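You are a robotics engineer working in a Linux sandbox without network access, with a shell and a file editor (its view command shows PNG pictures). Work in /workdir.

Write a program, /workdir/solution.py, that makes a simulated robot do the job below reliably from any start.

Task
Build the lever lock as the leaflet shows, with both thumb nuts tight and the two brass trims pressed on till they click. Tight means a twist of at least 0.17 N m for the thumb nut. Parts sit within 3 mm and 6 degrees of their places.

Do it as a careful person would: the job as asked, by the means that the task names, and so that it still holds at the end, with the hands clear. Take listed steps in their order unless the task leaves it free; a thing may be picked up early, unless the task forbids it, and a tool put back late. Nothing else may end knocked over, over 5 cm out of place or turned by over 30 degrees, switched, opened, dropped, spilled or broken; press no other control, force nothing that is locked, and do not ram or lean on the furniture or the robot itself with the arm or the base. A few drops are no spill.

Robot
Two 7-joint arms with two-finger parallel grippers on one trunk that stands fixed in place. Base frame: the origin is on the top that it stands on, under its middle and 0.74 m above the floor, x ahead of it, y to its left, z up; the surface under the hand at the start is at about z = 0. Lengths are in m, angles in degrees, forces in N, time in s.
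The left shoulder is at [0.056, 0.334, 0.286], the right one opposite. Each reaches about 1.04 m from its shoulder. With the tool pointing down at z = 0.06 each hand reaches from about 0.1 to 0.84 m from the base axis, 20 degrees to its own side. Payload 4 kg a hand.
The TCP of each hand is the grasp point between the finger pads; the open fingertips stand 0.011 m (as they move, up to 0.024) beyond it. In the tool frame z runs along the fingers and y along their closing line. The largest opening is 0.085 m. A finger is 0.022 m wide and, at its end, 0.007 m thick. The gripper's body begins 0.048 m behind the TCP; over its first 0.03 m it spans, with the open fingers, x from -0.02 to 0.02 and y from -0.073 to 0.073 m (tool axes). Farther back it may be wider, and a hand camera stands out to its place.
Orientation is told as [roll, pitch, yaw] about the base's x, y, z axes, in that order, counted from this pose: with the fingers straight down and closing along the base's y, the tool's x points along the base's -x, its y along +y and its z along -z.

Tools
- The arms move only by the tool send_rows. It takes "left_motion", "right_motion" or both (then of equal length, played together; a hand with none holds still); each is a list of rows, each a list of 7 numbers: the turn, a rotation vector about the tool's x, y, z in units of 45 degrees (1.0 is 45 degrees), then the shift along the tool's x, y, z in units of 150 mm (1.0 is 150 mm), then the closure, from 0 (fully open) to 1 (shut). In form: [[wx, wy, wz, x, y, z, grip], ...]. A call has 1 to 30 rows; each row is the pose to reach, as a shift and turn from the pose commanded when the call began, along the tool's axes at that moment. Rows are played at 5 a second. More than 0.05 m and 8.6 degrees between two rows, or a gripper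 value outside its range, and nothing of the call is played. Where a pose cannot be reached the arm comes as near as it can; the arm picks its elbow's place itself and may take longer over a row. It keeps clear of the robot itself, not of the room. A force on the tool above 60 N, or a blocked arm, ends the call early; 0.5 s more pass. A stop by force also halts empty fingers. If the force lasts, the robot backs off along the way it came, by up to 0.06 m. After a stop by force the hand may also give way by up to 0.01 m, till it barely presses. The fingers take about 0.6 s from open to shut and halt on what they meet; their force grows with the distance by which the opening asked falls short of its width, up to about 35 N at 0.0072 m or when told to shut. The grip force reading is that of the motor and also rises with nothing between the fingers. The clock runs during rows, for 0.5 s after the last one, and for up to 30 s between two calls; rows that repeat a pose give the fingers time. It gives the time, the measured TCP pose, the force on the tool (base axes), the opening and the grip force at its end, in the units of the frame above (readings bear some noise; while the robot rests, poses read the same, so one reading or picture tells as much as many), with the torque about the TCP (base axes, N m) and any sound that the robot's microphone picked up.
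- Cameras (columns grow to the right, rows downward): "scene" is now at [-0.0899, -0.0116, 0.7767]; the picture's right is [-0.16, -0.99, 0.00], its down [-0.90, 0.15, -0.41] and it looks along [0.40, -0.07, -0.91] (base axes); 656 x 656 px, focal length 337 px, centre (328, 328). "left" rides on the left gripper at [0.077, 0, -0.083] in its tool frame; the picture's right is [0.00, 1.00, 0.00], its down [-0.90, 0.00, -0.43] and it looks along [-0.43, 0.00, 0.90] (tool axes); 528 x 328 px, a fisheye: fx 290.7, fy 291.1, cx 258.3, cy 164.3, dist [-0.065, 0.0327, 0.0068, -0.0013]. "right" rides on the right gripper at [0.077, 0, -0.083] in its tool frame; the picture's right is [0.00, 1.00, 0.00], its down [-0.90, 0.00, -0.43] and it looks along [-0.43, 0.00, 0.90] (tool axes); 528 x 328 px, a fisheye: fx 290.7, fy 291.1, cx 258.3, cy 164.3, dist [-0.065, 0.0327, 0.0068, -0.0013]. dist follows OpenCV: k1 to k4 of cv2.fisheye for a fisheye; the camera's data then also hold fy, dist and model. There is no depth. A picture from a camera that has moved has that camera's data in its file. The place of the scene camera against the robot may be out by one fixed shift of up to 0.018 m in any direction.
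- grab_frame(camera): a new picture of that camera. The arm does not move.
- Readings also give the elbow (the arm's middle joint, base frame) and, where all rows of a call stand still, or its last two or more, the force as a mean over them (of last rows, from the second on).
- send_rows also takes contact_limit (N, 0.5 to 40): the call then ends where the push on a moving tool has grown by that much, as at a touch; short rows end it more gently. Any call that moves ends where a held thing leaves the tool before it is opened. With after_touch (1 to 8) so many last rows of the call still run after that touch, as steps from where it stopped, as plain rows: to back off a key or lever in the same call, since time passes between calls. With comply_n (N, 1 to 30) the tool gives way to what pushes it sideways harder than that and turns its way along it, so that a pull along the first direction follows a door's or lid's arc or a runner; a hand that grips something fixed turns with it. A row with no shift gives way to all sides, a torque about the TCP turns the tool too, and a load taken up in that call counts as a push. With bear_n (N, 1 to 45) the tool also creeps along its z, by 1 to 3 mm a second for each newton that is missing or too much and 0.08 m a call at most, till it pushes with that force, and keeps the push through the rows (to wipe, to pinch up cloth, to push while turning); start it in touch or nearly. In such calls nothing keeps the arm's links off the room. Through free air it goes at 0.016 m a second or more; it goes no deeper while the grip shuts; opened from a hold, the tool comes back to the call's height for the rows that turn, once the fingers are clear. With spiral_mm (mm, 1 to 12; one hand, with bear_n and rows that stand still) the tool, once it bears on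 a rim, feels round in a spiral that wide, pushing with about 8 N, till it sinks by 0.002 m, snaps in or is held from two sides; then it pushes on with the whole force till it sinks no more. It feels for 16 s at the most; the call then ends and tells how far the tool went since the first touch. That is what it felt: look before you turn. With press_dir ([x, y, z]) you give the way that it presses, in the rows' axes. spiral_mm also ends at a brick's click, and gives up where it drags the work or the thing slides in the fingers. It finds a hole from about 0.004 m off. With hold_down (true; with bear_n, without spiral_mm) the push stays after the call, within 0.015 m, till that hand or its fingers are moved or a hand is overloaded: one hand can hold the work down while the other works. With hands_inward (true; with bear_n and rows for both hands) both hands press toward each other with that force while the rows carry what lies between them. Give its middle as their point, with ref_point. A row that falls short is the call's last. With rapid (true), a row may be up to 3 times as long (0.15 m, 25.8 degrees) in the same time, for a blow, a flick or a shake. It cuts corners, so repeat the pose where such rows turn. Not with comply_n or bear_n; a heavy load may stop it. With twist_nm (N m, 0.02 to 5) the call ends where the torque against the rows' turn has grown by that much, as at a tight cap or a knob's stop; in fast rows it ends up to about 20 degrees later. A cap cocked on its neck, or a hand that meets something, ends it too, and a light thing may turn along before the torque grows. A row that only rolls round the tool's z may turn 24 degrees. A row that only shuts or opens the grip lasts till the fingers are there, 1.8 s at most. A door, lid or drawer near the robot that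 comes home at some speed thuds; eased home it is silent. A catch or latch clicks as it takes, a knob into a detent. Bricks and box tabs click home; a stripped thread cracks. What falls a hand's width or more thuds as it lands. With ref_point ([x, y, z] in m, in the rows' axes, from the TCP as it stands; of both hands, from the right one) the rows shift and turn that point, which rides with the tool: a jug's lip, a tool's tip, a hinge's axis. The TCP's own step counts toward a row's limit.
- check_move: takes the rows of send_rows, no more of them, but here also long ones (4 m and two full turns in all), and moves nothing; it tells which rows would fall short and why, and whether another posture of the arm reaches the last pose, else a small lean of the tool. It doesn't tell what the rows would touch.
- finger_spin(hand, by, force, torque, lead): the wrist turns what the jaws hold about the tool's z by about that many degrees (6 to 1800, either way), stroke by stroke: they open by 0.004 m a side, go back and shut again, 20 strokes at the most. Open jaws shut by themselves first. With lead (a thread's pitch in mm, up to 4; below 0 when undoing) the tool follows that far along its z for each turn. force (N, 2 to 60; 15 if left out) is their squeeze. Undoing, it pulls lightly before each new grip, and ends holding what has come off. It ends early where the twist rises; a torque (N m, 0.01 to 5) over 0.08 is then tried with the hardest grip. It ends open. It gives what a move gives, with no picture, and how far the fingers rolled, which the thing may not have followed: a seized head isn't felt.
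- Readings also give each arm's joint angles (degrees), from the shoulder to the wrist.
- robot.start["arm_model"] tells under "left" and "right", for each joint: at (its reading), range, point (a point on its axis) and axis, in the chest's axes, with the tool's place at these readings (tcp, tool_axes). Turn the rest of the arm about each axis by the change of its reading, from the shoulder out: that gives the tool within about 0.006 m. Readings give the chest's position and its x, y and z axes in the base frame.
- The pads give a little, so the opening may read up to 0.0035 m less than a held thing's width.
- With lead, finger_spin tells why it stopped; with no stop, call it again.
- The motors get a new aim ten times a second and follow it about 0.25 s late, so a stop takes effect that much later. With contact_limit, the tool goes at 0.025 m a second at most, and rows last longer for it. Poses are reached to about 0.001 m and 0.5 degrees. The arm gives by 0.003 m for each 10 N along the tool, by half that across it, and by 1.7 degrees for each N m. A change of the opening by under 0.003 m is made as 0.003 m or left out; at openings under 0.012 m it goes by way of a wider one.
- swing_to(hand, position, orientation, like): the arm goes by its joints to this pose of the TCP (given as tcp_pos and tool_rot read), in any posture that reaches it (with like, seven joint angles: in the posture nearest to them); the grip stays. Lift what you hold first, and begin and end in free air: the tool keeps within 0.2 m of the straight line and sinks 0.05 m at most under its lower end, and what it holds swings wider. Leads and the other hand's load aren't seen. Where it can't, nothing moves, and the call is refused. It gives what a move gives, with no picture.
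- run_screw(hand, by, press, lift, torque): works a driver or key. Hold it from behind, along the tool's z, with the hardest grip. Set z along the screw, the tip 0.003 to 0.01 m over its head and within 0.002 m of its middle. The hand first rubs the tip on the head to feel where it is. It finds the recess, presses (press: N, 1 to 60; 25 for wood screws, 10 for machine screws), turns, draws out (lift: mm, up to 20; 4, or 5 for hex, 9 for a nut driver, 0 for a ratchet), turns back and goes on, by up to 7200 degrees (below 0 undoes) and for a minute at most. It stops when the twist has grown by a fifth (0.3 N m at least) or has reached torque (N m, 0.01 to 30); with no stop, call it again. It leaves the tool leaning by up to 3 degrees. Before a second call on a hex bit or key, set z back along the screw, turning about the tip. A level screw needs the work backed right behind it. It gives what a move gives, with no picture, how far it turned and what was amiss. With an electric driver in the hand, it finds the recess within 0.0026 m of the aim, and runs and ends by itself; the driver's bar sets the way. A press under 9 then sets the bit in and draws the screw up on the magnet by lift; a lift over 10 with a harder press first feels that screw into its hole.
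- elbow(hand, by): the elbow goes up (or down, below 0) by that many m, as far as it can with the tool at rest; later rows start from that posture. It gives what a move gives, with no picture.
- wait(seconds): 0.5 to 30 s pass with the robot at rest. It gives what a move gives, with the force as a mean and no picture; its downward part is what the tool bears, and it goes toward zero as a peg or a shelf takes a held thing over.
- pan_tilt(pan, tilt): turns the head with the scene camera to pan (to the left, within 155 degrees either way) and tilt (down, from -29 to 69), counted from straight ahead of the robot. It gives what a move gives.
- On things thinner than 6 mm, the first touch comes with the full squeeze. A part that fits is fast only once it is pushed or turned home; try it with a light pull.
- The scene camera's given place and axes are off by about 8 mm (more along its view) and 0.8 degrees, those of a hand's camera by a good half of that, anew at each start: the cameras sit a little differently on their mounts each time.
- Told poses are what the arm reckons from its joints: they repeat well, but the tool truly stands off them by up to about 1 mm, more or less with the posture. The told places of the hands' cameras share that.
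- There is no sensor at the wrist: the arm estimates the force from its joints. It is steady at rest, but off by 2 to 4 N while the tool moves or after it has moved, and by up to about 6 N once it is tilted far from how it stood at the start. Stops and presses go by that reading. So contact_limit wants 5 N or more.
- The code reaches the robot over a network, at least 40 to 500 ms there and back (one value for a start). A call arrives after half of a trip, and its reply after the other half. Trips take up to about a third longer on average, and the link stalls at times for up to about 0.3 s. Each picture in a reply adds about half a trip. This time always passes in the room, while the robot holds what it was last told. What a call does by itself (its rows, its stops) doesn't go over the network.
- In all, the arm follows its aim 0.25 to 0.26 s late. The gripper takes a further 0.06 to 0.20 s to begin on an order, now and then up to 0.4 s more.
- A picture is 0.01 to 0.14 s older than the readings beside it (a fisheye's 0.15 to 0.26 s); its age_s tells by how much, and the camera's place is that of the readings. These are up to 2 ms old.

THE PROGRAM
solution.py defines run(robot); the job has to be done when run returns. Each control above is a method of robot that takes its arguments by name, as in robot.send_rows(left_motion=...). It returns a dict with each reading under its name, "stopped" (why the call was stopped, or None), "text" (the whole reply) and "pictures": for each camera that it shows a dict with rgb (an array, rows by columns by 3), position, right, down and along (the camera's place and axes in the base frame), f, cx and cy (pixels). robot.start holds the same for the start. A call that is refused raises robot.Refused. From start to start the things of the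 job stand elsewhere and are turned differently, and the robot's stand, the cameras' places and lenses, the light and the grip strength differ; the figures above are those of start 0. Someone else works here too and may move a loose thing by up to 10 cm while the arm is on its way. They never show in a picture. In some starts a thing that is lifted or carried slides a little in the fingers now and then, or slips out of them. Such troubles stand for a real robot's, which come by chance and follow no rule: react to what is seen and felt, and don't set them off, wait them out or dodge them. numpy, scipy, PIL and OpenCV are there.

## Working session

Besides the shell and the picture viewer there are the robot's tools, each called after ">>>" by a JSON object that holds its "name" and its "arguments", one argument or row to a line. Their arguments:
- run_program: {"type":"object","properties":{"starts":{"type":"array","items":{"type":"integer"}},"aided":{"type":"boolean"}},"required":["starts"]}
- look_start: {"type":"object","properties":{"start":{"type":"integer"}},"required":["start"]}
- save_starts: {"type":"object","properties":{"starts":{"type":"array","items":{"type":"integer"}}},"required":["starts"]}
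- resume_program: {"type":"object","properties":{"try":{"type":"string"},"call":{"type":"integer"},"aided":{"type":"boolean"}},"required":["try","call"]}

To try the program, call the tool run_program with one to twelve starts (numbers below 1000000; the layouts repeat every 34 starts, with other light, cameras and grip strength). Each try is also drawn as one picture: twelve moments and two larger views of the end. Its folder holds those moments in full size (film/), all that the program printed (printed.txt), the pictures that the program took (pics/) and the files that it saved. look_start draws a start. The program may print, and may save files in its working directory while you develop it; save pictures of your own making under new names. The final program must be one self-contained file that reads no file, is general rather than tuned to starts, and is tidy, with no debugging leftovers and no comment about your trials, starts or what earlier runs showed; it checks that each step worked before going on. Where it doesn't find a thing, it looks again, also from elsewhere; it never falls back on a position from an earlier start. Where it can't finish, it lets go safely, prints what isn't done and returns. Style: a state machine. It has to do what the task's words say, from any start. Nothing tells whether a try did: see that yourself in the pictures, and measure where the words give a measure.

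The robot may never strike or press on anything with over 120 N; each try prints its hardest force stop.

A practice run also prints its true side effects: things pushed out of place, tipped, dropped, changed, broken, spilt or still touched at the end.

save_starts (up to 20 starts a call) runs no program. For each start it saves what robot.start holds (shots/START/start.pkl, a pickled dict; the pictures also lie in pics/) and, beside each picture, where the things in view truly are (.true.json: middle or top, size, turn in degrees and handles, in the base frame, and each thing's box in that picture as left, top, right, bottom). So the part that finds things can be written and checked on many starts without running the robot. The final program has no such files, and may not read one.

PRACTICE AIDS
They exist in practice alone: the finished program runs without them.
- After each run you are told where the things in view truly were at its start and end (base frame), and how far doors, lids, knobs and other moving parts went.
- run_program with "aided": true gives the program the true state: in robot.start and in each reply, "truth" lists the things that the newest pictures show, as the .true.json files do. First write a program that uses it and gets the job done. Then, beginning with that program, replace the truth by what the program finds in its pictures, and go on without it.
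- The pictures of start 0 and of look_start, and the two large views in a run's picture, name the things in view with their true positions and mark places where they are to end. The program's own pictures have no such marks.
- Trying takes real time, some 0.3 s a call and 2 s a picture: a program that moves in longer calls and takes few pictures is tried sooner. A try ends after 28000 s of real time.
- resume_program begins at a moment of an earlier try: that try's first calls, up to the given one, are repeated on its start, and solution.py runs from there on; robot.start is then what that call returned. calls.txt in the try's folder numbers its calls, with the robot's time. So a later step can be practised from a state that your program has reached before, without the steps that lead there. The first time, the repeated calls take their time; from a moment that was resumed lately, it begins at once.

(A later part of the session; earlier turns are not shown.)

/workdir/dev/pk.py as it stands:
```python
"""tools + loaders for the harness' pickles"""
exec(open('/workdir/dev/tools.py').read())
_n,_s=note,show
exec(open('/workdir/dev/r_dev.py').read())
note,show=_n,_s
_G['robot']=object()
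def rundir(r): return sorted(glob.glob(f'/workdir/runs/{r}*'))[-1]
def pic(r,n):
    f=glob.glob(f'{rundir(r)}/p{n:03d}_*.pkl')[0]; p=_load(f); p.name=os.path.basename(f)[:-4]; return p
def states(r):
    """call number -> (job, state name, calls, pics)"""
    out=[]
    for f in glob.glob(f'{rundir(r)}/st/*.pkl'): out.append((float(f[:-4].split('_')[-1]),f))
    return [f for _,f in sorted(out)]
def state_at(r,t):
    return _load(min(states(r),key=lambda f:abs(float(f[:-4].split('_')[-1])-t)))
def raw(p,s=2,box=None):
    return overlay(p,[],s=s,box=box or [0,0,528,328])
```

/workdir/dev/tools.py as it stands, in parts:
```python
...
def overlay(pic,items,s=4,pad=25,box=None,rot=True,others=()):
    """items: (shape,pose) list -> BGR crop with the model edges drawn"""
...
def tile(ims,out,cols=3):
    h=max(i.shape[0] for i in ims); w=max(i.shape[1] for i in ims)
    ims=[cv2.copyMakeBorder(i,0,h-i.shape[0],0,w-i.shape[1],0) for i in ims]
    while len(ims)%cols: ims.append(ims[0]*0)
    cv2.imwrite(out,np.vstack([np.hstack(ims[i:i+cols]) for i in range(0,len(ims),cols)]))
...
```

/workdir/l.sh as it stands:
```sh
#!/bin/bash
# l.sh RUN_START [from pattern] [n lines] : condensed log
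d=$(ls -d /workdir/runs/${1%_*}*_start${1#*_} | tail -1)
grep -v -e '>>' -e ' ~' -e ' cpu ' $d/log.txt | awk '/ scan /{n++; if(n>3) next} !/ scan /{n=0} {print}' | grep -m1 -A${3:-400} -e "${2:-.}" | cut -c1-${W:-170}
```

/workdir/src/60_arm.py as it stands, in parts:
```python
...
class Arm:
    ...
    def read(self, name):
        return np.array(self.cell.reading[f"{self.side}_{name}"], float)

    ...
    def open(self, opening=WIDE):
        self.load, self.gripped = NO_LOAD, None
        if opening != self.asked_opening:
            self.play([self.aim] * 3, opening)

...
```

>>> {"name": "run_program", "arguments": {
  "starts": [136,137,138,139,141,143,144,145,146,148,150,152]
}}

```text
start 136: the program ran to its end; ended at 1007 s after 521 calls; force stops 0; side effects: none; picture: runs/026_start136/film.png
truly, at the start (base frame, m): latch bolt middle [0.24, 0.137, 0.009], turned 92.0 degrees; latch spring middle [0.387, -0.128, 0.007], turned -140.0 degrees; latch follower middle [0.075, 0.079, 0.011], turned 70.0 degrees; snib slide middle [0.507, 0.227, 0.01], turned -31.0 degrees; dead bolt middle [0.188, 0.255, 0.012], turned 172.0 degrees; red lever plate middle [0.481, -0.11, 0.018], turned -90.0 degrees; blue lever plate middle [0.425, -0.204, 0.018], turned -90.0 degrees; yellow lever plate middle [0.481, -0.016, 0.018], turned -90.0 degrees; green lever plate middle [0.425, -0.016, 0.018], turned -90.0 degrees; purple lever plate middle [0.425, -0.11, 0.018], turned -90.0 degrees; key barrel middle [0.16, -0.083, 0.011], turned 5.0 degrees; spacer sleeve middle [0.316, -0.474, 0.013], turned 48.0 degrees; spacer sleeve middle [0.217, -0.212, 0.013], turned 175.0 degrees; clear lock plate middle [0.224, -0.339, 0.009],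 turned 146.0 degrees; spindle knob middle [0.507, -0.375, 0.012], turned 145.0 degrees; lever key middle [0.452, -0.298, 0.044], turned -94.0 degrees
truly, at the end (base frame, m): latch bolt middle [0.325, -0.078, 0.031], turned -90.0 degrees; latch spring middle [0.328, -0.16, 0.029], turned 90.0 degrees; latch follower middle [0.295, -0.135, 0.033], turned -85.0 degrees; snib slide middle [0.261, -0.185, 0.032], turned -91.0 degrees; dead bolt middle [0.285, -0.064, 0.034], turned -90.0 degrees; red lever plate middle [0.285, -0.083, 0.028], turned -90.0 degrees; blue lever plate middle [0.285, -0.083, 0.032], turned -90.0 degrees; yellow lever plate middle [0.285, -0.083, 0.036], turned -90.0 degrees; green lever plate middle [0.285, -0.083, 0.04], turned -90.0 degrees; purple lever plate middle [0.285, -0.083, 0.044], turned -90.0 degrees; key barrel middle [0.259, -0.088, 0.033], turned -90.0 degrees; spacer sleeve middle [0.253, -0.054, 0.035], turned 147.0 degrees; spacer sleeve middle [0.306, -0.17, 0.035], turned -178.0 degrees; clear lock plate middle [0.277, -0.278, 0.013], turned -164.0 degrees; spindle knob middle [0.507, -0.375, 0.012], turned 145.0 degrees; lever key middle [0.452, -0.298, 0.044], turned -94.0 degrees
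dead bolt: it slipped out of the right hand
clear plate: swing_to was refused: it found no way there; nothing moved
clear plate: swing_to was refused: it found no way there; nothing moved
clear plate: it slipped out of the right hand
clear plate: the fingers met something beside it
clear plate: the fingers met something beside it
clear plate: the fingers met something beside it
clear plate: the fingers met something beside it
clear plate: the fingers met something beside it
clear plate: the fingers met something beside it
clear plate: the fingers met something beside it
clear plate: too many tries to get at it
Not done: clear plate, thumb nut, thumb nut, oval trim, round trim, key, knob

start 137: the program ran to its end; ended at 375 s after 70 calls; force stops 0; side effects: none; picture: runs/026_start137/film.png
truly, at the start (base frame, m): latch bolt middle [0.373, 0.278, 0.009], turned -77.0 degrees; latch spring middle [0.478, -0.271, 0.007], turned 39.0 degrees; latch follower middle [0.372, 0.147, 0.011], turned 44.0 degrees; snib slide middle [0.44, 0.078, 0.01], turned 136.0 degrees; dead bolt middle [0.258, 0.071, 0.012], turned 2.0 degrees; red lever plate middle [0.478, -0.112, 0.018], turned -93.0 degrees; blue lever plate middle [0.417, -0.203, 0.018], turned -93.0 degrees; yellow lever plate middle [0.483, -0.018, 0.018], turned -93.0 degrees; green lever plate middle [0.427, -0.015, 0.018], turned -93.0 degrees; purple lever plate middle [0.422, -0.109, 0.018], turned -93.0 degrees; key barrel middle [0.579, 0.149, 0.011], turned 150.0 degrees; spacer sleeve middle [0.464, -0.433, 0.013], turned -54.0 degrees; spacer sleeve middle [0.513, -0.338, 0.013], turned -130.0 degrees; clear lock plate middle [0.254, -0.378, 0.009], turned 109.0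 degrees; spindle knob middle [0.552, -0.416, 0.034], turned 6.0 degrees; lever key middle [0.471, -0.315, 0.044], turned -90.0 degrees
truly, at the end (base frame, m): latch bolt middle [0.373, 0.278, 0.009], turned -77.0 degrees; latch spring middle [0.478, -0.271, 0.007], turned 39.0 degrees; latch follower middle [0.372, 0.147, 0.011], turned 44.0 degrees; snib slide middle [0.44, 0.078, 0.01], turned 136.0 degrees; dead bolt middle [0.258, 0.071, 0.012], turned 2.0 degrees; red lever plate middle [0.478, -0.112, 0.018], turned -93.0 degrees; blue lever plate middle [0.417, -0.203, 0.018], turned -93.0 degrees; yellow lever plate middle [0.483, -0.018, 0.018], turned -93.0 degrees; green lever plate middle [0.427, -0.015, 0.018], turned -93.0 degrees; purple lever plate middle [0.422, -0.109, 0.018], turned -93.0 degrees; key barrel middle [0.579, 0.149, 0.011], turned 150.0 degrees; spacer sleeve middle [0.464, -0.433, 0.013], turned -54.0 degrees; spacer sleeve middle [0.513, -0.338, 0.013], turned -130.0 degrees; clear lock plate middle [0.254, -0.378, 0.009], turned 109.0 degrees; spindle knob middle [0.552, -0.416, 0.034], turned 6.0 degrees; lever key middle [0.471, -0.315, 0.044], turned -90.0 degrees
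spring: too many tries to get at it
Not done: spring, latch bolt, snib, follower, dead bolt, red lever, blue lever, yellow lever, green lever, purple lever, sleeve, sleeve, key barrel, clear plate, thumb nut, thumb nut, oval trim, round trim, key, knob

start 138: the program ran to its end; ended at 1529 s after 743 calls; force stops 0; side effects: none; picture: runs/026_start138/film.png
truly, at the start (base frame, m): latch bolt middle [0.336, 0.681, 0.009], turned -82.0 degrees; latch spring middle [0.311, -0.039, 0.007], turned -52.0 degrees; latch follower middle [0.147, 0.608, 0.011], turned 153.0 degrees; snib slide middle [0.306, 0.585, 0.01], turned -100.0 degrees; dead bolt middle [0.244, 0.516, 0.012], turned -32.0 degrees; red lever plate middle [0.417, 0.334, 0.018], turned -89.0 degrees; blue lever plate middle [0.362, 0.239, 0.018], turned -89.0 degrees; yellow lever plate middle [0.415, 0.428, 0.018], turned -89.0 degrees; green lever plate middle [0.359, 0.427, 0.018], turned -89.0 degrees; purple lever plate middle [0.361, 0.333, 0.018], turned -89.0 degrees; key barrel middle [0.411, 0.689, 0.011], turned -50.0 degrees; spacer sleeve middle [0.2, 0.176, 0.013], turned -156.0 degrees; spacer sleeve middle [0.26, 0.237, 0.013], turned 113.0 degrees; clear lock plate middle [0.084, 0.167, 0.009], turned 1.0 degrees; spindle knob middle [0.503, 0.092, 0.034], turned -1.0 degrees; lever key middle [0.408, 0.144, 0.044], turned -84.0 degrees
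truly, at the end (base frame, m): latch bolt middle [0.274, 0.372, 0.031], turned -90.0 degrees; latch spring middle [0.278, 0.289, 0.029], turned -91.0 degrees; latch follower middle [0.245, 0.315, 0.033], turned -91.0 degrees; snib slide middle [0.211, 0.265, 0.032], turned -91.0 degrees; dead bolt middle [0.235, 0.385, 0.034], turned -90.0 degrees; red lever plate middle [0.235, 0.367, 0.028], turned -90.0 degrees; blue lever plate middle [0.235, 0.368, 0.032], turned -90.0 degrees; yellow lever plate middle [0.235, 0.367, 0.036], turned -90.0 degrees; green lever plate middle [0.235, 0.367, 0.04], turned -90.0 degrees; purple lever plate middle [0.235, 0.368, 0.044], turned -90.0 degrees; key barrel middle [0.209, 0.362, 0.033], turned -90.0 degrees; spacer sleeve middle [0.203, 0.396, 0.035], turned -91.0 degrees; spacer sleeve middle [0.255, 0.28, 0.035], turned 99.0 degrees; clear lock plate middle [0.243, 0.339, 0.056], turned -90.0 degrees; spindle knob middle [0.235, 0.312, 0.059], turned 1.0 degrees; lever key middle [0.21, 0.362, 0.058], turned -91.0 degrees
The lock is built.

start 139: the program ran to its end; ended at 1500 s after 693 calls; force stops 1, the hardest at 60 N; side effects: none; picture: runs/026_start139/film.png
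truly, at the start (base frame, m): latch bolt middle [0.378, 0.769, 0.009], turned -12.0 degrees; latch spring middle [0.159, 0.392, 0.007], turned 168.0 degrees; latch follower middle [0.27, 0.686, 0.011], turned -130.0 degrees; snib slide middle [0.337, 0.631, 0.01], turned 43.0 degrees; dead bolt middle [0.057, 0.623, 0.012], turned -147.0 degrees; red lever plate middle [0.477, 0.372, 0.018], turned -97.0 degrees; blue lever plate middle [0.411, 0.285, 0.018], turned -97.0 degrees; yellow lever plate middle [0.488, 0.465, 0.018], turned -97.0 degrees; green lever plate middle [0.432, 0.472, 0.018], turned -97.0 degrees; purple lever plate middle [0.421, 0.378, 0.018], turned -97.0 degrees; key barrel middle [0.208, 0.538, 0.011], turned 68.0 degrees; spacer sleeve middle [0.319, 0.284, 0.013], turned -97.0 degrees; spacer sleeve middle [0.488, 0.157, 0.013], turned -5.0 degrees; clear lock plate middle [0.197, 0.105, 0.009], turned 1.0 degrees; spindle knob middle [0.597, 0.08, 0.034], turned 129.0 degrees; lever key middle [0.423, 0.183, 0.044], turned -86.0 degrees
truly, at the end (base frame, m): latch bolt middle [0.324, 0.422, 0.031], turned -90.0 degrees; latch spring middle [0.328, 0.34, 0.029], turned -90.0 degrees; latch follower middle [0.295, 0.364, 0.033], turned -91.0 degrees; snib slide middle [0.262, 0.315, 0.032], turned -89.0 degrees; dead bolt middle [0.286, 0.436, 0.034], turned -90.0 degrees; red lever plate middle [0.286, 0.418, 0.028], turned -91.0 degrees; green lever plate middle [0.286, 0.417, 0.04], turned -91.0 degrees; purple lever plate middle [0.286, 0.418, 0.044], turned -92.0 degrees; key barrel middle [0.259, 0.411, 0.033], turned -89.0 degrees; spacer sleeve middle [0.305, 0.33, 0.035], turned -90.0 degrees; spacer sleeve middle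 [0.253, 0.446, 0.035], turned 6.0 degrees; clear lock plate middle [0.292, 0.389, 0.056], turned -90.0 degrees; spindle knob middle [0.285, 0.362, 0.059], turned 179.0 degrees; lever key middle [0.258, 0.412, 0.058], turned -91.0 degrees; thumb nut middle [0.253, 0.446, 0.058], turned 119.0 degrees; thumb nut middle [0.305, 0.33, 0.058], turned 88.0 degrees
The lock is built.

start 141: the program ran to its end; ended at 1519 s after 727 calls; force stops 0; side effects: none; picture: runs/026_start141/film.png
truly, at the start (base frame, m): latch bolt middle [0.539, 0.604, 0.009], turned 125.0 degrees; latch spring middle [0.473, 0.142, 0.007], turned -109.0 degrees; latch follower middle [0.288, 0.597, 0.011], turned -147.0 degrees; snib slide middle [0.346, 0.432, 0.01], turned 130.0 degrees; dead bolt middle [0.42, 0.53, 0.012], turned 92.0 degrees; red lever plate middle [0.479, 0.316, 0.018], turned -97.0 degrees; blue lever plate middle [0.411, 0.23, 0.018], turned -97.0 degrees; yellow lever plate middle [0.491, 0.409, 0.018], turned -97.0 degrees; green lever plate middle [0.435, 0.416, 0.018], turned -97.0 degrees; purple lever plate middle [0.423, 0.323, 0.018], turned -97.0 degrees; key barrel middle [0.322, 0.706, 0.011], turned -94.0 degrees; spacer sleeve middle [0.385, -0.067, 0.013], turned 64.0 degrees; spacer sleeve middle [0.265, 0.16, 0.013], turned -153.0 degrees; clear lock plate middle [0.219, -0.005, 0.009], turned 36.0 degrees; spindle knob middle [0.433, 0.001, 0.042], turned -36.0 degrees; lever key middle [0.484, 0.074, 0.044], turned -94.0 degrees
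truly, at the end (base frame, m): latch bolt middle [0.324, 0.322, 0.031], turned -90.0 degrees; latch spring middle [0.328, 0.24, 0.029], turned -90.0 degrees; latch follower middle [0.295, 0.265, 0.033], turned -90.0 degrees; snib slide middle [0.261, 0.215, 0.032], turned -90.0 degrees; dead bolt middle [0.286, 0.335, 0.034], turned -90.0 degrees; red lever plate middle [0.285, 0.318, 0.028], turned -90.0 degrees; blue lever plate middle [0.285, 0.317, 0.032], turned -90.0 degrees; yellow lever plate middle [0.285, 0.317, 0.036], turned -90.0 degrees; green lever plate middle [0.285, 0.318, 0.04], turned -90.0 degrees; purple lever plate middle [0.285, 0.318, 0.044], turned -92.0 degrees; key barrel middle [0.259, 0.312, 0.033], turned -90.0 degrees; spacer sleeve middle [0.253, 0.345, 0.035], turned 144.0 degrees; spacer sleeve middle [0.306, 0.23, 0.035], turned -133.0 degrees; clear lock plate middle [0.293, 0.29, 0.056], turned -90.0 degrees; spindle knob middle [0.285, 0.262, 0.059], turned 0.0 degrees; lever key middle [0.258, 0.312, 0.058], turned -90.0 degrees
The lock is built.

start 143: the program ran to its end; ended at 2229 s after 1098 calls; force stops 0; side effects: none; picture: runs/026_start143/film.png
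truly, at the start (base frame, m): latch bolt middle [0.307, 0.772, 0.009], turned -74.0 degrees; latch spring middle [0.564, 0.135, 0.007], turned 144.0 degrees; latch follower middle [0.408, 0.625, 0.011], turned -178.0 degrees; snib slide middle [0.163, 0.389, 0.01], turned -61.0 degrees; dead bolt middle [0.195, 0.526, 0.012], turned -137.0 degrees; red lever plate middle [0.471, 0.386, 0.018], turned -87.0 degrees; blue lever plate middle [0.42, 0.289, 0.018], turned -87.0 degrees; yellow lever plate middle [0.466, 0.48, 0.018], turned -87.0 degrees; green lever plate middle [0.41, 0.477, 0.018], turned -87.0 degrees; purple lever plate middle [0.415, 0.383, 0.018], turned -87.0 degrees; key barrel middle [0.359, 0.576, 0.011], turned 107.0 degrees; spacer sleeve middle [0.423, 0.078, 0.013], turned 139.0 degrees; spacer sleeve middle [0.463, 0.069, 0.013], turned -142.0 degrees; clear lock plate middle [0.206, 0.192, 0.009], turned 82.0 degrees; spindle knob middle [0.337, 0.202, 0.034], turned 95.0 degrees; lever key middle [0.475, 0.194, 0.044], turned -92.0 degrees
truly, at the end (base frame, m): latch bolt middle [0.324, 0.423, 0.031], turned -90.0 degrees; latch spring middle [0.328, 0.339, 0.029], turned -90.0 degrees; latch follower middle [0.295, 0.365, 0.033], turned -91.0 degrees; snib slide middle [0.262, 0.315, 0.032], turned -90.0 degrees; dead bolt middle [0.285, 0.436, 0.034], turned -90.0 degrees; red lever plate middle [0.285, 0.417, 0.028], turned -90.0 degrees; blue lever plate middle [0.285, 0.417, 0.032], turned -90.0 degrees; yellow lever plate middle [0.285, 0.417, 0.036], turned -90.0 degrees; green lever plate middle [0.285, 0.417, 0.04], turned -90.0 degrees; purple lever plate middle [0.286, 0.417, 0.044], turned -90.0 degrees; key barrel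 middle [0.259, 0.412, 0.034], turned -91.0 degrees; spacer sleeve middle [0.253, 0.446, 0.035], turned 168.0 degrees; spacer sleeve middle [0.305, 0.329, 0.035], turned 174.0 degrees; clear lock plate middle [0.293, 0.389, 0.056], turned -90.0 degrees; spindle knob middle [0.337, 0.202, 0.034], turned 95.0 degrees; lever key middle [0.275, 0.525, 0.003], turned -43.0 degrees
follower: it slipped out of the left hand
key barrel: it slipped out of the left hand
key barrel: it does not go into its place
key: it does not go into its place
key: the fingers did not close on it
key: too many tries to find it
Not done: key, knob

start 144: the program ran to its end; ended at 1724 s after 726 calls; force stops 0; side effects: none; picture: runs/026_start144/film.png
truly, at the start (base frame, m): latch bolt middle [0.22, 0.523, 0.009], turned -175.0 degrees; latch spring middle [0.386, 0.359, 0.007], turned -79.0 degrees; latch follower middle [0.339, 0.461, 0.011], turned 19.0 degrees; snib slide middle [0.263, 0.446, 0.01], turned -177.0 degrees; dead bolt middle [0.39, 0.557, 0.012], turned -84.0 degrees; red lever plate middle [0.491, 0.279, 0.018], turned -91.0 degrees; blue lever plate middle [0.434, 0.185, 0.018], turned -91.0 degrees; yellow lever plate middle [0.492, 0.373, 0.018], turned -91.0 degrees; green lever plate middle [0.436, 0.373, 0.018], turned -91.0 degrees; purple lever plate middle [0.435, 0.279, 0.018], turned -91.0 degrees; key barrel middle [0.437, 0.455, 0.011], turned -69.0 degrees; spacer sleeve middle [0.45, -0.06, 0.013], turned 148.0 degrees; spacer sleeve middle [0.309, -0.052, 0.013], turned 174.0 degrees; clear lock plate middle [0.176, 0.007, 0.009], turned -12.0 degrees; spindle knob middle [0.293, 0.159, 0.034], turned -46.0 degrees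; lever key middle [0.471, 0.075, 0.044], turned -89.0 degrees
truly, at the end (base frame, m): latch bolt middle [0.324, 0.322, 0.031], turned -90.0 degrees; latch spring middle [0.328, 0.24, 0.029], turned -90.0 degrees; latch follower middle [0.295, 0.265, 0.033], turned -89.0 degrees; snib slide middle [0.261, 0.215, 0.032], turned -90.0 degrees; dead bolt middle [0.286, 0.335, 0.034], turned -90.0 degrees; red lever plate middle [0.285, 0.318, 0.028], turned -90.0 degrees; blue lever plate middle [0.285, 0.318, 0.032], turned -90.0 degrees; green lever plate middle [0.285, 0.317, 0.04], turned -90.0 degrees; purple lever plate middle [0.285, 0.318, 0.044], turned -92.0 degrees; key barrel middle [0.259, 0.312, 0.033], turned -90.0 degrees; spacer sleeve middle [0.305, 0.229, 0.035], turned -162.0 degrees; spacer sleeve middle [0.254, 0.346, 0.035], turned -101.0 degrees; clear lock plate middle [0.293, 0.29, 0.056], turned -89.0 degrees; spindle knob middle [0.285, 0.262, 0.059], turned -89.0 degrees; lever key middle [0.258, 0.312, 0.058], turned -90.0 degrees; thumb nut middle [0.253, 0.346, 0.058], turned -79.0 degrees
The lock is built.

start 145: the program ran to its end; ended at 1620 s after 729 calls; force stops 0; side effects: none; picture: runs/026_start145/film.png
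truly, at the start (base frame, m): latch bolt middle [0.125, 0.114, 0.009], turned -12.0 degrees; latch spring middle [0.426, 0.216, 0.007], turned 0.0 degrees; latch follower middle [0.565, -0.096, 0.011], turned 152.0 degrees; snib slide middle [0.284, -0.12, 0.01], turned -29.0 degrees; dead bolt middle [0.211, -0.019, 0.012], turned -65.0 degrees; red lever plate middle [0.389, 0.177, 0.018], turned -1.0 degrees; blue lever plate middle [0.482, 0.119, 0.018], turned -1.0 degrees; yellow lever plate middle [0.295, 0.178, 0.018], turned -1.0 degrees; green lever plate middle [0.294, 0.122, 0.018], turned -1.0 degrees; purple lever plate middle [0.388, 0.121, 0.018], turned -1.0 degrees; key barrel middle [0.418, -0.125, 0.011], turned -61.0 degrees; spacer sleeve middle [0.714, 0.211, 0.013], turned 75.0 degrees; spacer sleeve middle [0.558, 0.018, 0.013], turned -164.0 degrees; clear lock plate middle [0.699, -0.132, 0.009], turned -170.0 degrees; spindle knob middle [0.679, 0.023, 0.034], turned -160.0 degrees; lever key middle [0.588, 0.176, 0.044], turned 9.0 degrees
truly, at the end (base frame, m): latch bolt middle [0.378, 0.024, 0.031], turned 0.0 degrees; latch spring middle [0.46, 0.028, 0.029], turned 0.0 degrees; latch follower middle [0.435, -0.006, 0.033], turned 1.0 degrees; snib slide middle [0.486, -0.039, 0.032], turned 0.0 degrees; dead bolt middle [0.365, -0.015, 0.034], turned 0.0 degrees; purple lever plate middle [0.383, -0.015, 0.044], turned 0.0 degrees; key barrel middle [0.388, -0.041, 0.033], turned 0.0 degrees; spacer sleeve middle [0.47, 0.005, 0.035], turned 94.0 degrees; clear lock plate middle [0.411, -0.008, 0.056], turned 0.0 degrees; spindle knob middle [0.438, -0.016, 0.059], turned 5.0 degrees; lever key middle [0.388, -0.042, 0.058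], turned 2.0 degrees; thumb nut middle [0.47, 0.005, 0.058], turned 83.0 degrees; thumb nut middle [0.354, -0.047, 0.058], turned 89.0 degrees; knob rose middle [0.439, -0.016, 0.055], turned -166.0 degrees; keyhole shield middle [0.389, -0.046, 0.055], turned -1.0 degrees; lever board middle [0.388, 0.149, 0.008], turned -1.0 degrees
round trim: the fingers did not close on it
The lock is built.

start 146: the program ran to its end; ended at 1526 s after 716 calls; force stops 0; side effects: none; picture: runs/026_start146/film.png
truly, at the start (base frame, m): latch bolt middle [0.228, -0.154, 0.009], turned 92.0 degrees; latch spring middle [0.52, -0.061, 0.007], turned -142.0 degrees; latch follower middle [0.082, -0.141, 0.011], turned -42.0 degrees; snib slide middle [0.145, 0.266, 0.01], turned 141.0 degrees; dead bolt middle [0.181, -0.027, 0.012], turned 92.0 degrees; red lever plate middle [0.403, 0.182, 0.018], turned 1.0 degrees; blue lever plate middle [0.498, 0.127, 0.018], turned 1.0 degrees; yellow lever plate middle [0.309, 0.181, 0.018], turned 1.0 degrees; green lever plate middle [0.31, 0.125, 0.018], turned 1.0 degrees; purple lever plate middle [0.404, 0.126, 0.018], turned 1.0 degrees; key barrel middle [0.255, 0.052, 0.011], turned 153.0 degrees; spacer sleeve middle [0.579, 0.15, 0.013], turned -9.0 degrees; spacer sleeve middle [0.549, -0.158, 0.013], turned -10.0 degrees; clear lock plate middle [0.647, 0.002, 0.009], turned -6.0 degrees; spindle knob middle [0.726, 0.128, 0.042], turned 91.0 degrees; lever key middle [0.642, 0.176, 0.044], turned 2.0 degrees
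truly, at the end (base frame, m): latch bolt middle [0.378, 0.023, 0.031], turned 0.0 degrees; latch spring middle [0.46, 0.028, 0.029], turned 0.0 degrees; latch follower middle [0.435, -0.005, 0.033], turned 0.0 degrees; snib slide middle [0.485, -0.039, 0.032], turned 0.0 degrees; dead bolt middle [0.364, -0.015, 0.034], turned 0.0 degrees; green lever plate middle [0.383, -0.015, 0.04], turned 0.0 degrees; purple lever plate middle [0.383, -0.015, 0.044], turned 0.0 degrees; key barrel middle [0.389, -0.041, 0.033], turned 0.0 degrees; spacer sleeve middle [0.47, 0.005, 0.035], turned 5.0 degrees; clear lock plate middle [0.411, -0.007, 0.056], turned 0.0 degrees; spindle knob middle [0.438, -0.015, 0.059], turned 89.0 degrees; lever key middle [0.389, -0.042, 0.058], turned 0.0 degrees; thumb nut middle [0.354, -0.047, 0.058], turned 151.0 degrees; thumb nut middle [0.47, 0.005, 0.058], turned 140.0 degrees; knob rose middle [0.439, -0.015, 0.055], turned -55.0 degrees; keyhole shield middle [0.389, -0.045, 0.055], turned -3.0 degrees
snib: swing_to was refused: it found no way there; nothing moved
snib: swing_to was refused: it found no way there; nothing moved
yellow lever: the left arm cannot make way
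green lever: the left hand finds no way there
The lock is built.

start 148: the program ran to its end; ended at 286 s after 143 calls; force stops 0; side effects: none; picture: runs/026_start148/film.png
truly, at the start (base frame, m): latch bolt middle [0.142, 0.069, 0.009], turned -87.0 degrees; latch spring middle [0.693, 0.225, 0.007], turned -147.0 degrees; latch follower middle [0.041, -0.114, 0.011], turned 103.0 degrees; snib slide middle [0.206, -0.094, 0.01], turned -116.0 degrees; dead bolt middle [0.279, -0.087, 0.012], turned 73.0 degrees; red lever plate middle [0.383, 0.177, 0.018], turned 10.0 degrees; blue lever plate middle [0.485, 0.138, 0.018], turned 10.0 degrees; yellow lever plate middle [0.29, 0.161, 0.018], turned 10.0 degrees; green lever plate middle [0.3, 0.106, 0.018], turned 10.0 degrees; purple lever plate middle [0.392, 0.122, 0.018], turned 10.0 degrees; key barrel middle [0.295, -0.205, 0.011], turned 133.0 degrees; spacer sleeve middle [0.733, 0.04, 0.013], turned -13.0 degrees; spacer sleeve middle [0.372, -0.1, 0.013], turned -154.0 degrees; clear lock plate middle [0.632, -0.105, 0.009], turned 99.0 degrees; spindle knob middle [0.75, 0.194, 0.034], turned -155.0 degrees; lever key middle [0.598, 0.163, 0.044], turned -1.0 degrees
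truly, at the end (base frame, m): latch bolt middle [0.378, 0.024, 0.031], turned 0.0 degrees; latch follower middle [0.042, -0.114, 0.011], turned 103.0 degrees; dead bolt middle [0.279, -0.087, 0.012], turned 73.0 degrees; red lever plate middle [0.383, 0.177, 0.018], turned 10.0 degrees; blue lever plate middle [0.485, 0.138, 0.018], turned 10.0 degrees; yellow lever plate middle [0.29, 0.161, 0.018], turned 10.0 degrees; green lever plate middle [0.3, 0.106, 0.018], turned 10.0 degrees; purple lever plate middle [0.392, 0.122, 0.018], turned 10.0 degrees; key barrel middle [0.295, -0.205, 0.011], turned 133.0 degrees; clear lock plate middle [0.632, -0.105, 0.009], turned 99.0 degrees; thumb nut middle [0.084, 0.245, 0.007], turned -172.0 degrees; thumb nut middle [0.041, 0.093, 0.007], turned 157.0 degrees; knob rose middle [0.202, 0.195, 0.004], turned -147.0 degrees; keyhole shield middle [0.216, -0.001, 0.004], turned 178.0 degrees; brass ornament middle [-0.17, -0.167, 0.005], turned 0.0 degrees; long clog pad middle [-0.205, -0.082, 0.004], turned 5.0 degrees
follower: swing_to was refused: it found no way there; nothing moved
follower: swing_to was refused: it found no way there; nothing moved
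follower: swing_to was refused: it found no way there; nothing moved
follower: swing_to was refused: it found no way there; nothing moved
follower: swing_to was refused: it found no way there; nothing moved
follower: swing_to was refused: it found no way there; nothing moved
follower: swing_to was refused: it found no way there; nothing moved
follower: swing_to was refused: it found no way there; nothing moved
follower: swing_to was refused: it found no way there; nothing moved
follower: swing_to was refused: it found no way there; nothing moved
follower: swing_to was refused: it found no way there; nothing moved
follower: too many tries to get over troubles
Not done: follower, dead bolt, red lever, blue lever, yellow lever, green lever, purple lever, sleeve, sleeve, key barrel, clear plate, thumb nut, thumb nut, oval trim, round trim, key, knob

start 150: the program ran to its end; ended at 1686 s after 777 calls; force stops 0; side effects: none; picture: runs/026_start150/film.png
truly, at the start (base frame, m): latch bolt middle [0.588, 0.573, 0.009], turned 140.0 degrees; latch spring middle [0.486, 0.227, 0.015], turned 40.0 degrees; latch follower middle [0.261, 0.709, 0.011], turned -55.0 degrees; snib slide middle [0.189, 0.405, 0.01], turned -126.0 degrees; dead bolt middle [0.32, 0.544, 0.012], turned 90.0 degrees; red lever plate middle [0.488, 0.292, 0.018], turned -94.0 degrees; blue lever plate middle [0.425, 0.203, 0.018], turned -94.0 degrees; yellow lever plate middle [0.494, 0.386, 0.018], turned -94.0 degrees; green lever plate middle [0.438, 0.39, 0.018], turned -94.0 degrees; purple lever plate middle [0.432, 0.296, 0.018], turned -94.0 degrees; key barrel middle [0.177, 0.515, 0.011], turned 162.0 degrees; spacer sleeve middle [0.425, -0.014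, 0.021], turned 26.0 degrees; spacer sleeve middle [0.398, 0.083, 0.007], turned -13.0 degrees; clear lock plate middle [0.178, 0.063, 0.009], turned -150.0 degrees; spindle knob middle [0.544, -0.015, 0.034], turned -32.0 degrees; lever key middle [0.423, 0.027, 0.044], turned -103.0 degrees
truly, at the end (base frame, m): latch bolt middle [0.324, 0.323, 0.031], turned -90.0 degrees; latch spring middle [0.328, 0.24, 0.029], turned 90.0 degrees; latch follower middle [0.295, 0.265, 0.033], turned -91.0 degrees; snib slide middle [0.261, 0.215, 0.032], turned -91.0 degrees; dead bolt middle [0.285, 0.335, 0.034], turned -90.0 degrees; green lever plate middle [0.285, 0.317, 0.04], turned -92.0 degrees; purple lever plate middle [0.285, 0.317, 0.044], turned -90.0 degrees; key barrel middle [0.259, 0.312, 0.033], turned -90.0 degrees; spacer sleeve middle [0.253, 0.345, 0.035], turned 41.0 degrees; spacer sleeve middle [0.305, 0.23, 0.035], turned 10.0 degrees; clear lock plate middle [0.293, 0.289, 0.056], turned -90.0 degrees; spindle knob middle [0.284, 0.262, 0.059], turned 0.0 degrees; lever key middle [0.259, 0.312, 0.058], turned -90.0 degrees; thumb nut middle [0.253, 0.346, 0.058], turned 75.0 degrees; thumb nut middle [0.305, 0.23, 0.058], turned -17.0 degrees; knob rose middle [0.285, 0.261, 0.055], turned -175.0 degrees
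The lock is built.

start 152: the program ran to its end; ended at 1695 s after 755 calls; force stops 0; side effects: none; picture: runs/026_start152/film.png
truly, at the start (base frame, m): latch bolt middle [0.027, 0.609, 0.009], turned -77.0 degrees; latch spring middle [0.277, 0.238, 0.007], turned -156.0 degrees; latch follower middle [0.235, 0.605, 0.011], turned -137.0 degrees; snib slide middle [0.157, 0.506, 0.01], turned -143.0 degrees; dead bolt middle [0.327, 0.562, 0.012], turned 9.0 degrees; red lever plate middle [0.425, 0.343, 0.018], turned -88.0 degrees; blue lever plate middle [0.373, 0.247, 0.018], turned -88.0 degrees; yellow lever plate middle [0.421, 0.437, 0.018], turned -88.0 degrees; green lever plate middle [0.365, 0.435, 0.018], turned -88.0 degrees; purple lever plate middle [0.369, 0.341, 0.018], turned -88.0 degrees; key barrel middle [0.294, 0.452, 0.011], turned -18.0 degrees; spacer sleeve middle [0.115, 0.246, 0.013], turned 104.0 degrees; spacer sleeve middle [0.363, 0.177, 0.013], turned 100.0 degrees; clear lock plate middle [0.233, 0.101, 0.009], turned -67.0 degrees; spindle knob middle [0.432, -0.01, 0.034], turned -164.0 degrees; lever key middle [0.421, 0.135, 0.044], turned -90.0 degrees
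truly, at the end (base frame, m): latch bolt middle [0.274, 0.372, 0.031], turned -90.0 degrees; latch spring middle [0.278, 0.29, 0.029], turned -90.0 degrees; latch follower middle [0.245, 0.315, 0.033], turned -91.0 degrees; snib slide middle [0.212, 0.265, 0.032], turned -91.0 degrees; dead bolt middle [0.235, 0.385, 0.034], turned -90.0 degrees; red lever plate middle [0.236, 0.367, 0.028], turned -90.0 degrees; blue lever plate middle [0.236, 0.367, 0.032], turned -90.0 degrees; yellow lever plate middle [0.235, 0.368, 0.036], turned -90.0 degrees; green lever plate middle [0.235, 0.367, 0.04], turned -90.0 degrees; purple lever plate middle [0.235, 0.368, 0.044], turned -90.0 degrees; key barrel middle [0.209, 0.362, 0.033], turned -90.0 degrees; spacer sleeve middle [0.255, 0.279, 0.035], turned 82.0 degrees; spacer sleeve middle [0.203, 0.396, 0.035], turned 119.0 degrees; clear lock plate middle [0.242, 0.341, 0.056], turned -90.0 degrees; spindle knob middle [0.235, 0.312, 0.059], turned -180.0 degrees; lever key middle [0.21, 0.362, 0.058], turned -90.0 degrees
sleeve: the fingers met something beside it
sleeve: swing_to was refused: it found no way there; nothing moved
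The lock is built.
```

```bash
cd /workdir
echo == 137; ./l.sh 026_137 "plan" 10; echo == refusals; grep -h REFUSED runs/026_*/log.txt | cut -c1-260 | awk '{k=$0; sub(/^[0-9]+ [0-9]+s /,"",k); if(!(k in s)){s[k]=1; print}}' | sed 's/REFUSED swing_to swing_to was refused: it found no way there; nothing moved//' ; echo == press; grep ' press ' runs/026_*/log.txt | grep -v '>>' | cut -c6-150; echo == gauge; grep ' gauge ' runs/026_*/log.txt | grep -v '>>'| cut -c6-170
```

```text
== 137
8 48s plan spring right 17.01 True 20.00 20.00 4.25 8.21
11 77s close look 0.75 [-0.82 2.43 0.00] [0.00 0.00 1.41]
11 77s plan spring right 12.11 True 0.00 0.00 3.97 6.14
15 102s close look 0.72 [-1.50 -0.04 0.00] [-0.00 -0.00 -4.56]
15 102s plan spring right 15.24 True 15.00 15.00 4.43 7.51
19 121s close look 0.39 [14.28 -7.97 0.00] [0.00 0.00 -27.16]
22 126s scan 43 43 []
22 126s plan spring right 12.36 True 0.00 0.00 4.77 6.14
25 148s close look 0.69 [-2.31 0.22 -0.00] [-0.00 -0.00 -4.11]
25 148s plan spring right 18.53 True 20.00 20.00 5.77 8.21
29 171s close look 0.72 [2.80 0.52 0.00] [-0.00 0.00 5.24]
== refusals
403 781s  {'hand': 'left', 'position': [0.222, -0.352, 0.14], 'orientation': [0.0, 0.0, -34.187], 'like': [76.562, 66.807, -0.002, 23.591, 0.002, 89.599, 137.615]}
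73 195s  {'hand': 'right', 'position': [0.144, 0.265, 0.14], 'orientation': [0.0, -5.0, 52.91], 'like': [83.13, 44.455, -0.01, 71.551, 2.913, 59.706, 148.391]}
127 267s  {'hand': 'left', 'position': [0.29, -0.359, 0.26], 'orientation': [51.716, 17.658, 175.16], 'like': [51.506, 36.27, -23.449, 93.467, -74.55, 0.314, 23.82]}
128 267s  {'hand': 'left', 'position': [0.197, -0.337, 0.283], 'orientation': [51.629, 15.391, 171.18], 'like': [57.2, 28.993, -23.45, 100.628, -74.55, 0.429, 18.153]}
370 715s  {'hand': 'right', 'position': [0.116, 0.246, 0.14], 'orientation': [0.0, -5.0, 179.425], 'like': [81.701, 45.048, 0.001, 70.332, -5.454, 65.387, -79.978]}
== press
026_start138/log.txt:609 1334s press ['snap'] [1.40 -0.60 34.90] [0.76 -0.34 0.20] 20.00
026_start138/log.txt:657 1399s press [] [0.00 1.80 57.40] [0.58 0.31 0.90] 20.00
026_start138/log.txt:673 1427s press ['snap'] [-4.20 -13.40 33.50] [0.12 0.44 0.61] 0.00
026_start139/log.txt:563 1275s press ['snap'] [-2.50 -2.30 24.50] [0.33 0.07 0.06] 10.00
026_start139/log.txt:610 1341s press [] [-5.20 -2.00 54.10] [-0.35 -0.05 0.76] 10.00
026_start139/log.txt:622 1365s press [] [1.00 0.70 -0.30] [2.22 2.08 2.24] 5.00
026_start139/log.txt:635 1399s press ['snap'] [-0.10 -1.60 7.00] [6.78 -0.59 -0.70] 20.00
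026_start141/log.txt:609 1336s press ['snap'] [-1.40 -11.90 28.70] [-0.13 -0.61 0.51] 0.00
026_start141/log.txt:654 1412s press ['snap'] [-5.50 2.50 32.60] [0.66 -0.04 0.51] 0.00
026_start143/log.txt:871 1833s press ['snap'] [-2.50 -0.60 17.30] [0.76 -0.21 0.26] 10.00
026_start143/log.txt:922 1916s press [] [-5.20 1.60 56.50] [-0.63 0.44 0.76] 10.00
026_start143/log.txt:934 1942s press ['snap'] [-7.70 3.70 47.10] [-0.12 0.07 -0.06] 5.00
026_start144/log.txt:607 1503s press ['snap'] [-1.10 1.20 34.90] [0.83 -0.26 0.06] 10.00
026_start144/log.txt:654 1586s press ['snap'] [-4.90 5.10 39.90] [0.74 -0.10 -0.49] 0.00
026_start145/log.txt:569 1315s press ['snap'] [-9.20 9.30 31.20] [-0.37 0.24 0.41] 0.00
026_start145/log.txt:627 1411s press ['snap'] [-4.10 -4.20 28.70] [0.80 0.88 0.41] 0.00
026_start146/log.txt:596 1349s press ['snap'] [-8.40 -5.60 29.70] [0.26 0.02 0.41] 0.00
026_start146/log.txt:640 1411s press ['snap'] [-10.60 -8.20 38.50] [0.52 -0.07 0.51] 0.00
026_start150/log.txt:653 1491s press ['snap'] [-4.00 -16.70 36.70] [-0.16 -0.31 -0.09] 0.00
026_start150/log.txt:702 1566s press ['snap'] [-2.20 -1.30 31.70] [0.71 -0.44 0.21] 0.00
026_start152/log.txt:645 1519s press ['snap'] [-2.40 -7.90 16.80] [-0.06 -0.30 0.18] 15.00
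026_start152/log.txt:686 1583s press ['snap'] [0.50 -0.90 16.40] [0.74 -0.04 0.40] 20.00
== gauge
026_start138/log.txt:722 1499s gauge [0.00 0.30 -1.93 1.50 -2.45 0.79 -2.20 0.28] -1.95
026_start139/log.txt:680 1474s gauge [0.00 0.30 -6.68 1.50 -7.05 1.50 -7.11 1.50] -6.94
026_start141/log.txt:707 1490s gauge [0.00 0.30 -2.40 0.40 -7.25 0.23 -24.81 0.16 -4.17 0.20 -4.52 0.36 -19.49 0.13 -9.02 0.10] -3.87
026_start144/log.txt:707 1687s gauge [0.00 0.30 -4.07 0.65 -1.86 0.68 -3.56 0.24 -1.05 0.49 0.34 1.15 -4.09 0.56 -4.18 0.15] -1.81
026_start145/log.txt:709 1581s gauge [0.00 0.30 4.39 1.50 0.35 0.99 -0.60 0.85 6.15 0.92] 4.15
026_start146/log.txt:694 1496s gauge [0.00 0.30 -4.41 0.28 1.63 0.62 2.16 0.77 2.12 0.59 -42.35 0.18 2.05 1.03 0.17 0.20] 1.74
026_start150/log.txt:755 1652s gauge [0.00 0.30 -6.52 0.61 -11.22 0.24 -14.15 0.69 -7.58 0.24 -5.14 0.19 -4.70 0.66 -7.01 0.86] -6.38
026_start152/log.txt:730 1653s gauge [0.00 0.30 -1.54 1.50 -2.02 1.49 -1.90 1.33] -1.73
```

```bash
cd /workdir; ./l.sh 026_143 "plan key barrel" 75 | grep -v -e ' held ' -e ' down ' -e ' closed' | cut -c1-150; grep -A16 -m1 '~push' runs/026_start139/log.txt | cut -c1-150 | tail -8
```

```text
371 712s plan key barrel left 3.78 True 10.00 10.00 0.93 2.86
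375 724s close look 0.88 [0.18 -0.12 -0.00] [-0.00 0.00 102.82]
375 724s plan key barrel left 4.01 True 10.00 10.00 1.15 2.86
379 734s close look 0.86 [0.07 0.33 0.00] [-0.00 -0.00 -0.62]
387 748s TROUBLE carry it slipped out of the left hand
392 756s scan 59 55 []
392 756s plan key barrel left 3.80 True 10.00 10.00 0.95 2.86
396 772s close look 0.57 [1.79 0.54 0.00] [-0.00 0.00 12.94]
412 799s insert [-0.07 0.54 2.96] [-1.80 0.10 4.00]
414 800s slid None
424 816s insert [0.00 -0.51 3.70] [-0.40 0.10 2.20]
428 822s plan key barrel left 3.70 True 10.00 10.00 0.84 2.86
432 827s close look 0.72 [-0.66 -4.11 -0.00] [0.00 -0.00 0.16]
448 854s insert [0.03 0.51 3.07] [-2.00 -0.90 1.40]
450 856s slid 2.13
453 862s insert [0.06 -0.01 4.56] [-1.30 -2.00 5.00]
458 870s insert [-0.07 0.47 4.39] [-1.40 0.00 4.40]
463 878s insert [0.01 0.36 4.30] [-1.90 -2.30 4.20]
468 886s insert [-0.03 0.30 4.29] [-0.40 -1.50 3.50]
473 894s insert [-0.21 0.29 4.38] [-2.90 0.00 3.50]
478 902s insert [-0.35 0.71 4.36] [-1.30 0.10 2.50]
483 910s insert [-0.35 0.26 4.24] [-1.10 -1.30 3.30]
488 919s insert [-0.72 0.16 4.06] [-0.80 -1.50 2.90]
493 927s insert [-0.33 -0.01 4.56] [-2.60 -2.10 2.60]
494 929s TROUBLE insert it does not go into its place
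504 944s insert [-0.55 0.24 1.84] [-1.30 -2.10 4.10]
508 949s plan key barrel left 3.70 True 10.00 10.00 0.84 2.86
512 954s close look 0.70 [-0.87 0.09 0.00] [-0.00 0.00 2.64]
528 981s insert [0.32 0.59 3.56] [-1.40 -2.10 4.40]
530 982s slid None
540 998s insert [-0.12 -0.02 2.08] [-0.20 -1.30 3.80]
544 1004s plan key barrel left 3.70 True 10.00 10.00 0.84 2.86
548 1010s close look 0.73 [-0.12 2.55 -0.00] [-0.00 -0.00 1.29]
564 1036s insert [0.26 0.32 2.61] [-1.50 -1.30 3.00]
568 1283s close look 0.84 [0.68 0.34 -0.00] [-0.00 -0.00 3.85]
568 1283s >> grasp 17
571 1288s down [-0.83 -0.06 0.14] 43 43.50
572 1290s closed 32.30 33 [1.00 -0.40 0.40]
573 1291s >> carry 17
586 1305s >> align 17
587 1305s held [1.07 0.79 0.69 0.82]
587 1305s align 0.42 [-0.45 0.03 0.50] held 1.07 [-0.30 -0.08 -0.45] [-0.02 -0.94 0.24]
```

```bash
cd /workdir; ls runs/026_start143/ | grep -E '^(p0(4[4-9]|5|6[0-9]))' | tr '\n' ' '; grep -E '^(39[0-9]|40[0-9]|41[0-9]|42[0-9]|5[5-9][0-9]) ' runs/026_start143/log.txt | grep -v '>>' | cut -c1-150 | head -40; grep -B14 -A3 'force limit\|60 N\|above' runs/026_start139/log.txt | cut -c1-200 | head -30
```

```text
p044_align.pkl p045_inspect.pkl p046_approach.pkl p047_align.pkl p048_inspect.pkl p049_approach.pkl p050_approach.pkl p051_seek.pkl p052_approach.pkl p053_align.pkl p054_align.pkl p055_approach.pkl p056_align.pkl p057_align.pkl p058_align.pkl p059_align.pkl p060_align.pkl p061_align.pkl p062_align.pkl p063_align.pkl p064_align.pkl p065_align.pkl p066_approach.pkl p067_align.pkl p068_align.pkl p069_approach.pkl 392 756s scan 59 55 []
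392 756s plan key barrel left 3.80 True 10.00 10.00 0.95 2.86
396 772s close look 0.57 [1.79 0.54 0.00] [-0.00 0.00 12.94]
399 779s down [0.20 -0.43 -0.12] 27.80 27.60
400 781s closed 17.00 17.80 [-0.30 -1.30 4.20]
409 792s held [0.63 0.52 0.59 0.61]
409 792s align 0.53 [-0.20 -0.17 0.18] held 0.63 [0.26 -0.04 0.08] [-0.01 -0.02 -0.01]
412 799s insert [-0.07 0.54 2.96] [-1.80 0.10 4.00]
414 800s held [0.53 0.55 0.56 0.54]
414 800s align 0.52 [-0.12 -0.21 0.17] held 0.56 [3.31 0.06 -3.60] [-0.04 -3.18 -0.42]
414 800s slid None
424 816s insert [0.00 -0.51 3.70] [-0.40 0.10 2.20]
428 822s plan key barrel left 3.70 True 10.00 10.00 0.84 2.86
551 1017s down [-0.20 -0.05 0.05] 27.80 27.90
552 1019s closed 17.00 17.80 [-1.00 -1.90 3.00]
561 1029s held [0.65 0.52 0.45 0.44]
561 1029s align 0.54 [0.03 -0.07 0.06] held 0.65 [0.13 -0.03 0.03] [-0.00 0.03 -0.02]
564 1036s insert [0.26 0.32 2.61] [-1.50 -1.30 3.00]
566 1038s held [0.48 0.56 0.48 0.55]
566 1038s align 0.54 [0.01 0.01 0.34] held 0.56 [3.28 0.08 -2.85] [-0.00 -3.13 0.23]
566 1038s slid None
576 1054s insert [-0.41 -0.10 2.73] [-0.70 0.00 1.70]
580 1060s plan key barrel left 3.70 True 10.00 10.00 0.84 2.86
584 1064s close look 0.74 [-0.39 -3.59 -0.00] [0.00 0.00 -0.15]
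587 1072s down [0.23 0.43 -0.44] 27.80 27.60
588 1073s closed 16.70 17.80 [-0.10 0.40 1.20]
597 1085s held [0.70 0.39 0.47 0.46]
597 1085s align 0.54 [-0.04 -0.14 0.09] held 0.70 [0.17 -0.09 0.05] [-0.01 0.04 -0.07]
603 1331s ~push 3.00 [0.30 -1.00 9.40] [-0.15 -0.05 1.76] 12.80
604 1333s ~push 6.00 [-0.60 -1.10 18.10] [-0.25 -0.05 1.56] 12.80
605 1334s ~push 9.00 [-1.10 -1.60 23.90] [-0.15 -0.15 1.06] 12.80
606 1336s ~push 12.00 [-2.10 -2.00 32.80] [-0.15 -0.15 0.96] 13.10
607 1337s ~push 15.00 [-3.40 -2.00 42.00] [-0.25 -0.15 0.86] 13.10
608 1338s ~push 1.10 [-3.80 -2.00 45.00] [-0.25 -0.05 0.86] 13.10
609 1339s ~push 2.30 [-4.60 -2.20 51.00] [-0.35 -0.05 0.76] 13.60
610 1341s press [] [-5.20 -2.00 54.10] [-0.35 -0.05 0.76] 10.00
612 1343s >> press 17
617 1357s ~push 0.00 [1.00 0.20 -0.30] [0.62 0.08 2.14] 12.80
618 1359s ~push 3.00 [-0.10 0.20 8.00] [0.42 0.18 1.94] 12.80
619 1361s ~push 6.00 [-1.60 0.80 16.80] [0.12 0.08 1.44] 13.10
620 1362s ~push 9.00 [-2.10 1.90 23.20] [0.82 0.68 1.14] 13.10
621 1364s ~push 12.00 [-3.60 2.00 32.30] [1.02 0.88 0.94] 14.10
622 1365s !! send_rows stopped in row 4 (left hand): the force on the tool passed its limit at 60 N (the readings are from after the stop); the commanded pose is now the measured one ['stops so far: 1
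622 1365s press [] [1.00 0.70 -0.30] [2.22 2.08 2.24] 5.00
623 1366s !! send_rows None ['stops so far: 1, the hardest at 60 N']
624 1367s !! send_rows None ['stops so far: 1, the hardest at 60 N']
624 1367s >> press 17
625 1383s !! swing_to None ['stops so far: 1, the hardest at 60 N']
626 1384s !! send_rows None ['stops so far: 1, the hardest at 60 N']
627 1387s !! send_rows stopped in row 11 (left hand): the force on the tool changed by as much as was asked; the commanded pose now lies on the row's line, as far along as the tool got ['stops so far:
628 1388s !! send_rows stopped in row 3 (left hand): the force on the tool changed by as much as was asked; the commanded pose now lies on the row's line, as far along as the tool got ['stops so far: 
628 1388s ~push 0.00 [1.00 -0.10 -0.80] [0.08 0.21 2.10] 12.50
629 1390s !! send_rows None ['stops so far: 1, the hardest at 60 N']
629 1390s ~push 3.00 [0.50 -0.70 7.80] [0.18 0.31 1.90] 12.50
630 1391s !! send_rows None ['stops so far: 1, the hardest at 60 N']
630 1391s ~push 6.00 [0.70 -1.20 13.50] [0.68 0.21 1.60] 12.80
631 1393s !! send_rows None ['stops so far: 1, the hardest at 60 N']
631 1393s ~push 9.00 [0.30 -0.60 22.60] [0.88 0.31 1.30] 12.80
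```

```bash
cd /workdir; grep -E '^(59[7-9]|60[0-9]|61[0-9]|62[0-9]|63[0-9]) ' runs/026_start143/log.txt | grep -v '>>' | cut -c1-150 | head -12; cat > dev/tmp.py <<'E'
exec(open('/workdir/dev/pk.py').read())
ims=[]
for n in (49,50,52,53,55,66,69,72,73,74):
    p=pic('026_start143',n)
    ims.append(overlay(p,[],s=4,box=[215,150,305,260]))
tile(ims,'v/a.png',cols=5)
E
OMP_NUM_THREADS=1 python dev/tmp.py
```

```text
597 1085s held [0.70 0.39 0.47 0.46]
597 1085s align 0.54 [-0.04 -0.14 0.09] held 0.70 [0.17 -0.09 0.05] [-0.01 0.04 -0.07]
600 1091s insert [-0.02 0.93 2.87] [-1.80 -0.90 3.10]
602 1093s held [0.53 0.56 0.38 0.56]
602 1093s align 0.52 [-0.14 0.30 0.12] held 0.56 [-1.47 0.07 6.05] [-0.03 6.41 -0.01]
602 1093s slid None
611 1107s insert [0.01 0.28 -2.07] [-0.60 0.30 2.90]
615 1113s plan key barrel left 3.70 True 10.00 10.00 0.84 2.86
619 1118s close look 0.73 [-0.23 1.26 -0.00] [0.00 0.00 0.55]
622 1125s down [-0.24 -0.14 -0.15] 27.80 27.60
623 1127s closed 16.70 17.80 [0.30 0.50 0.90]
632 1138s held [0.60 0.53 0.54 0.53]
```

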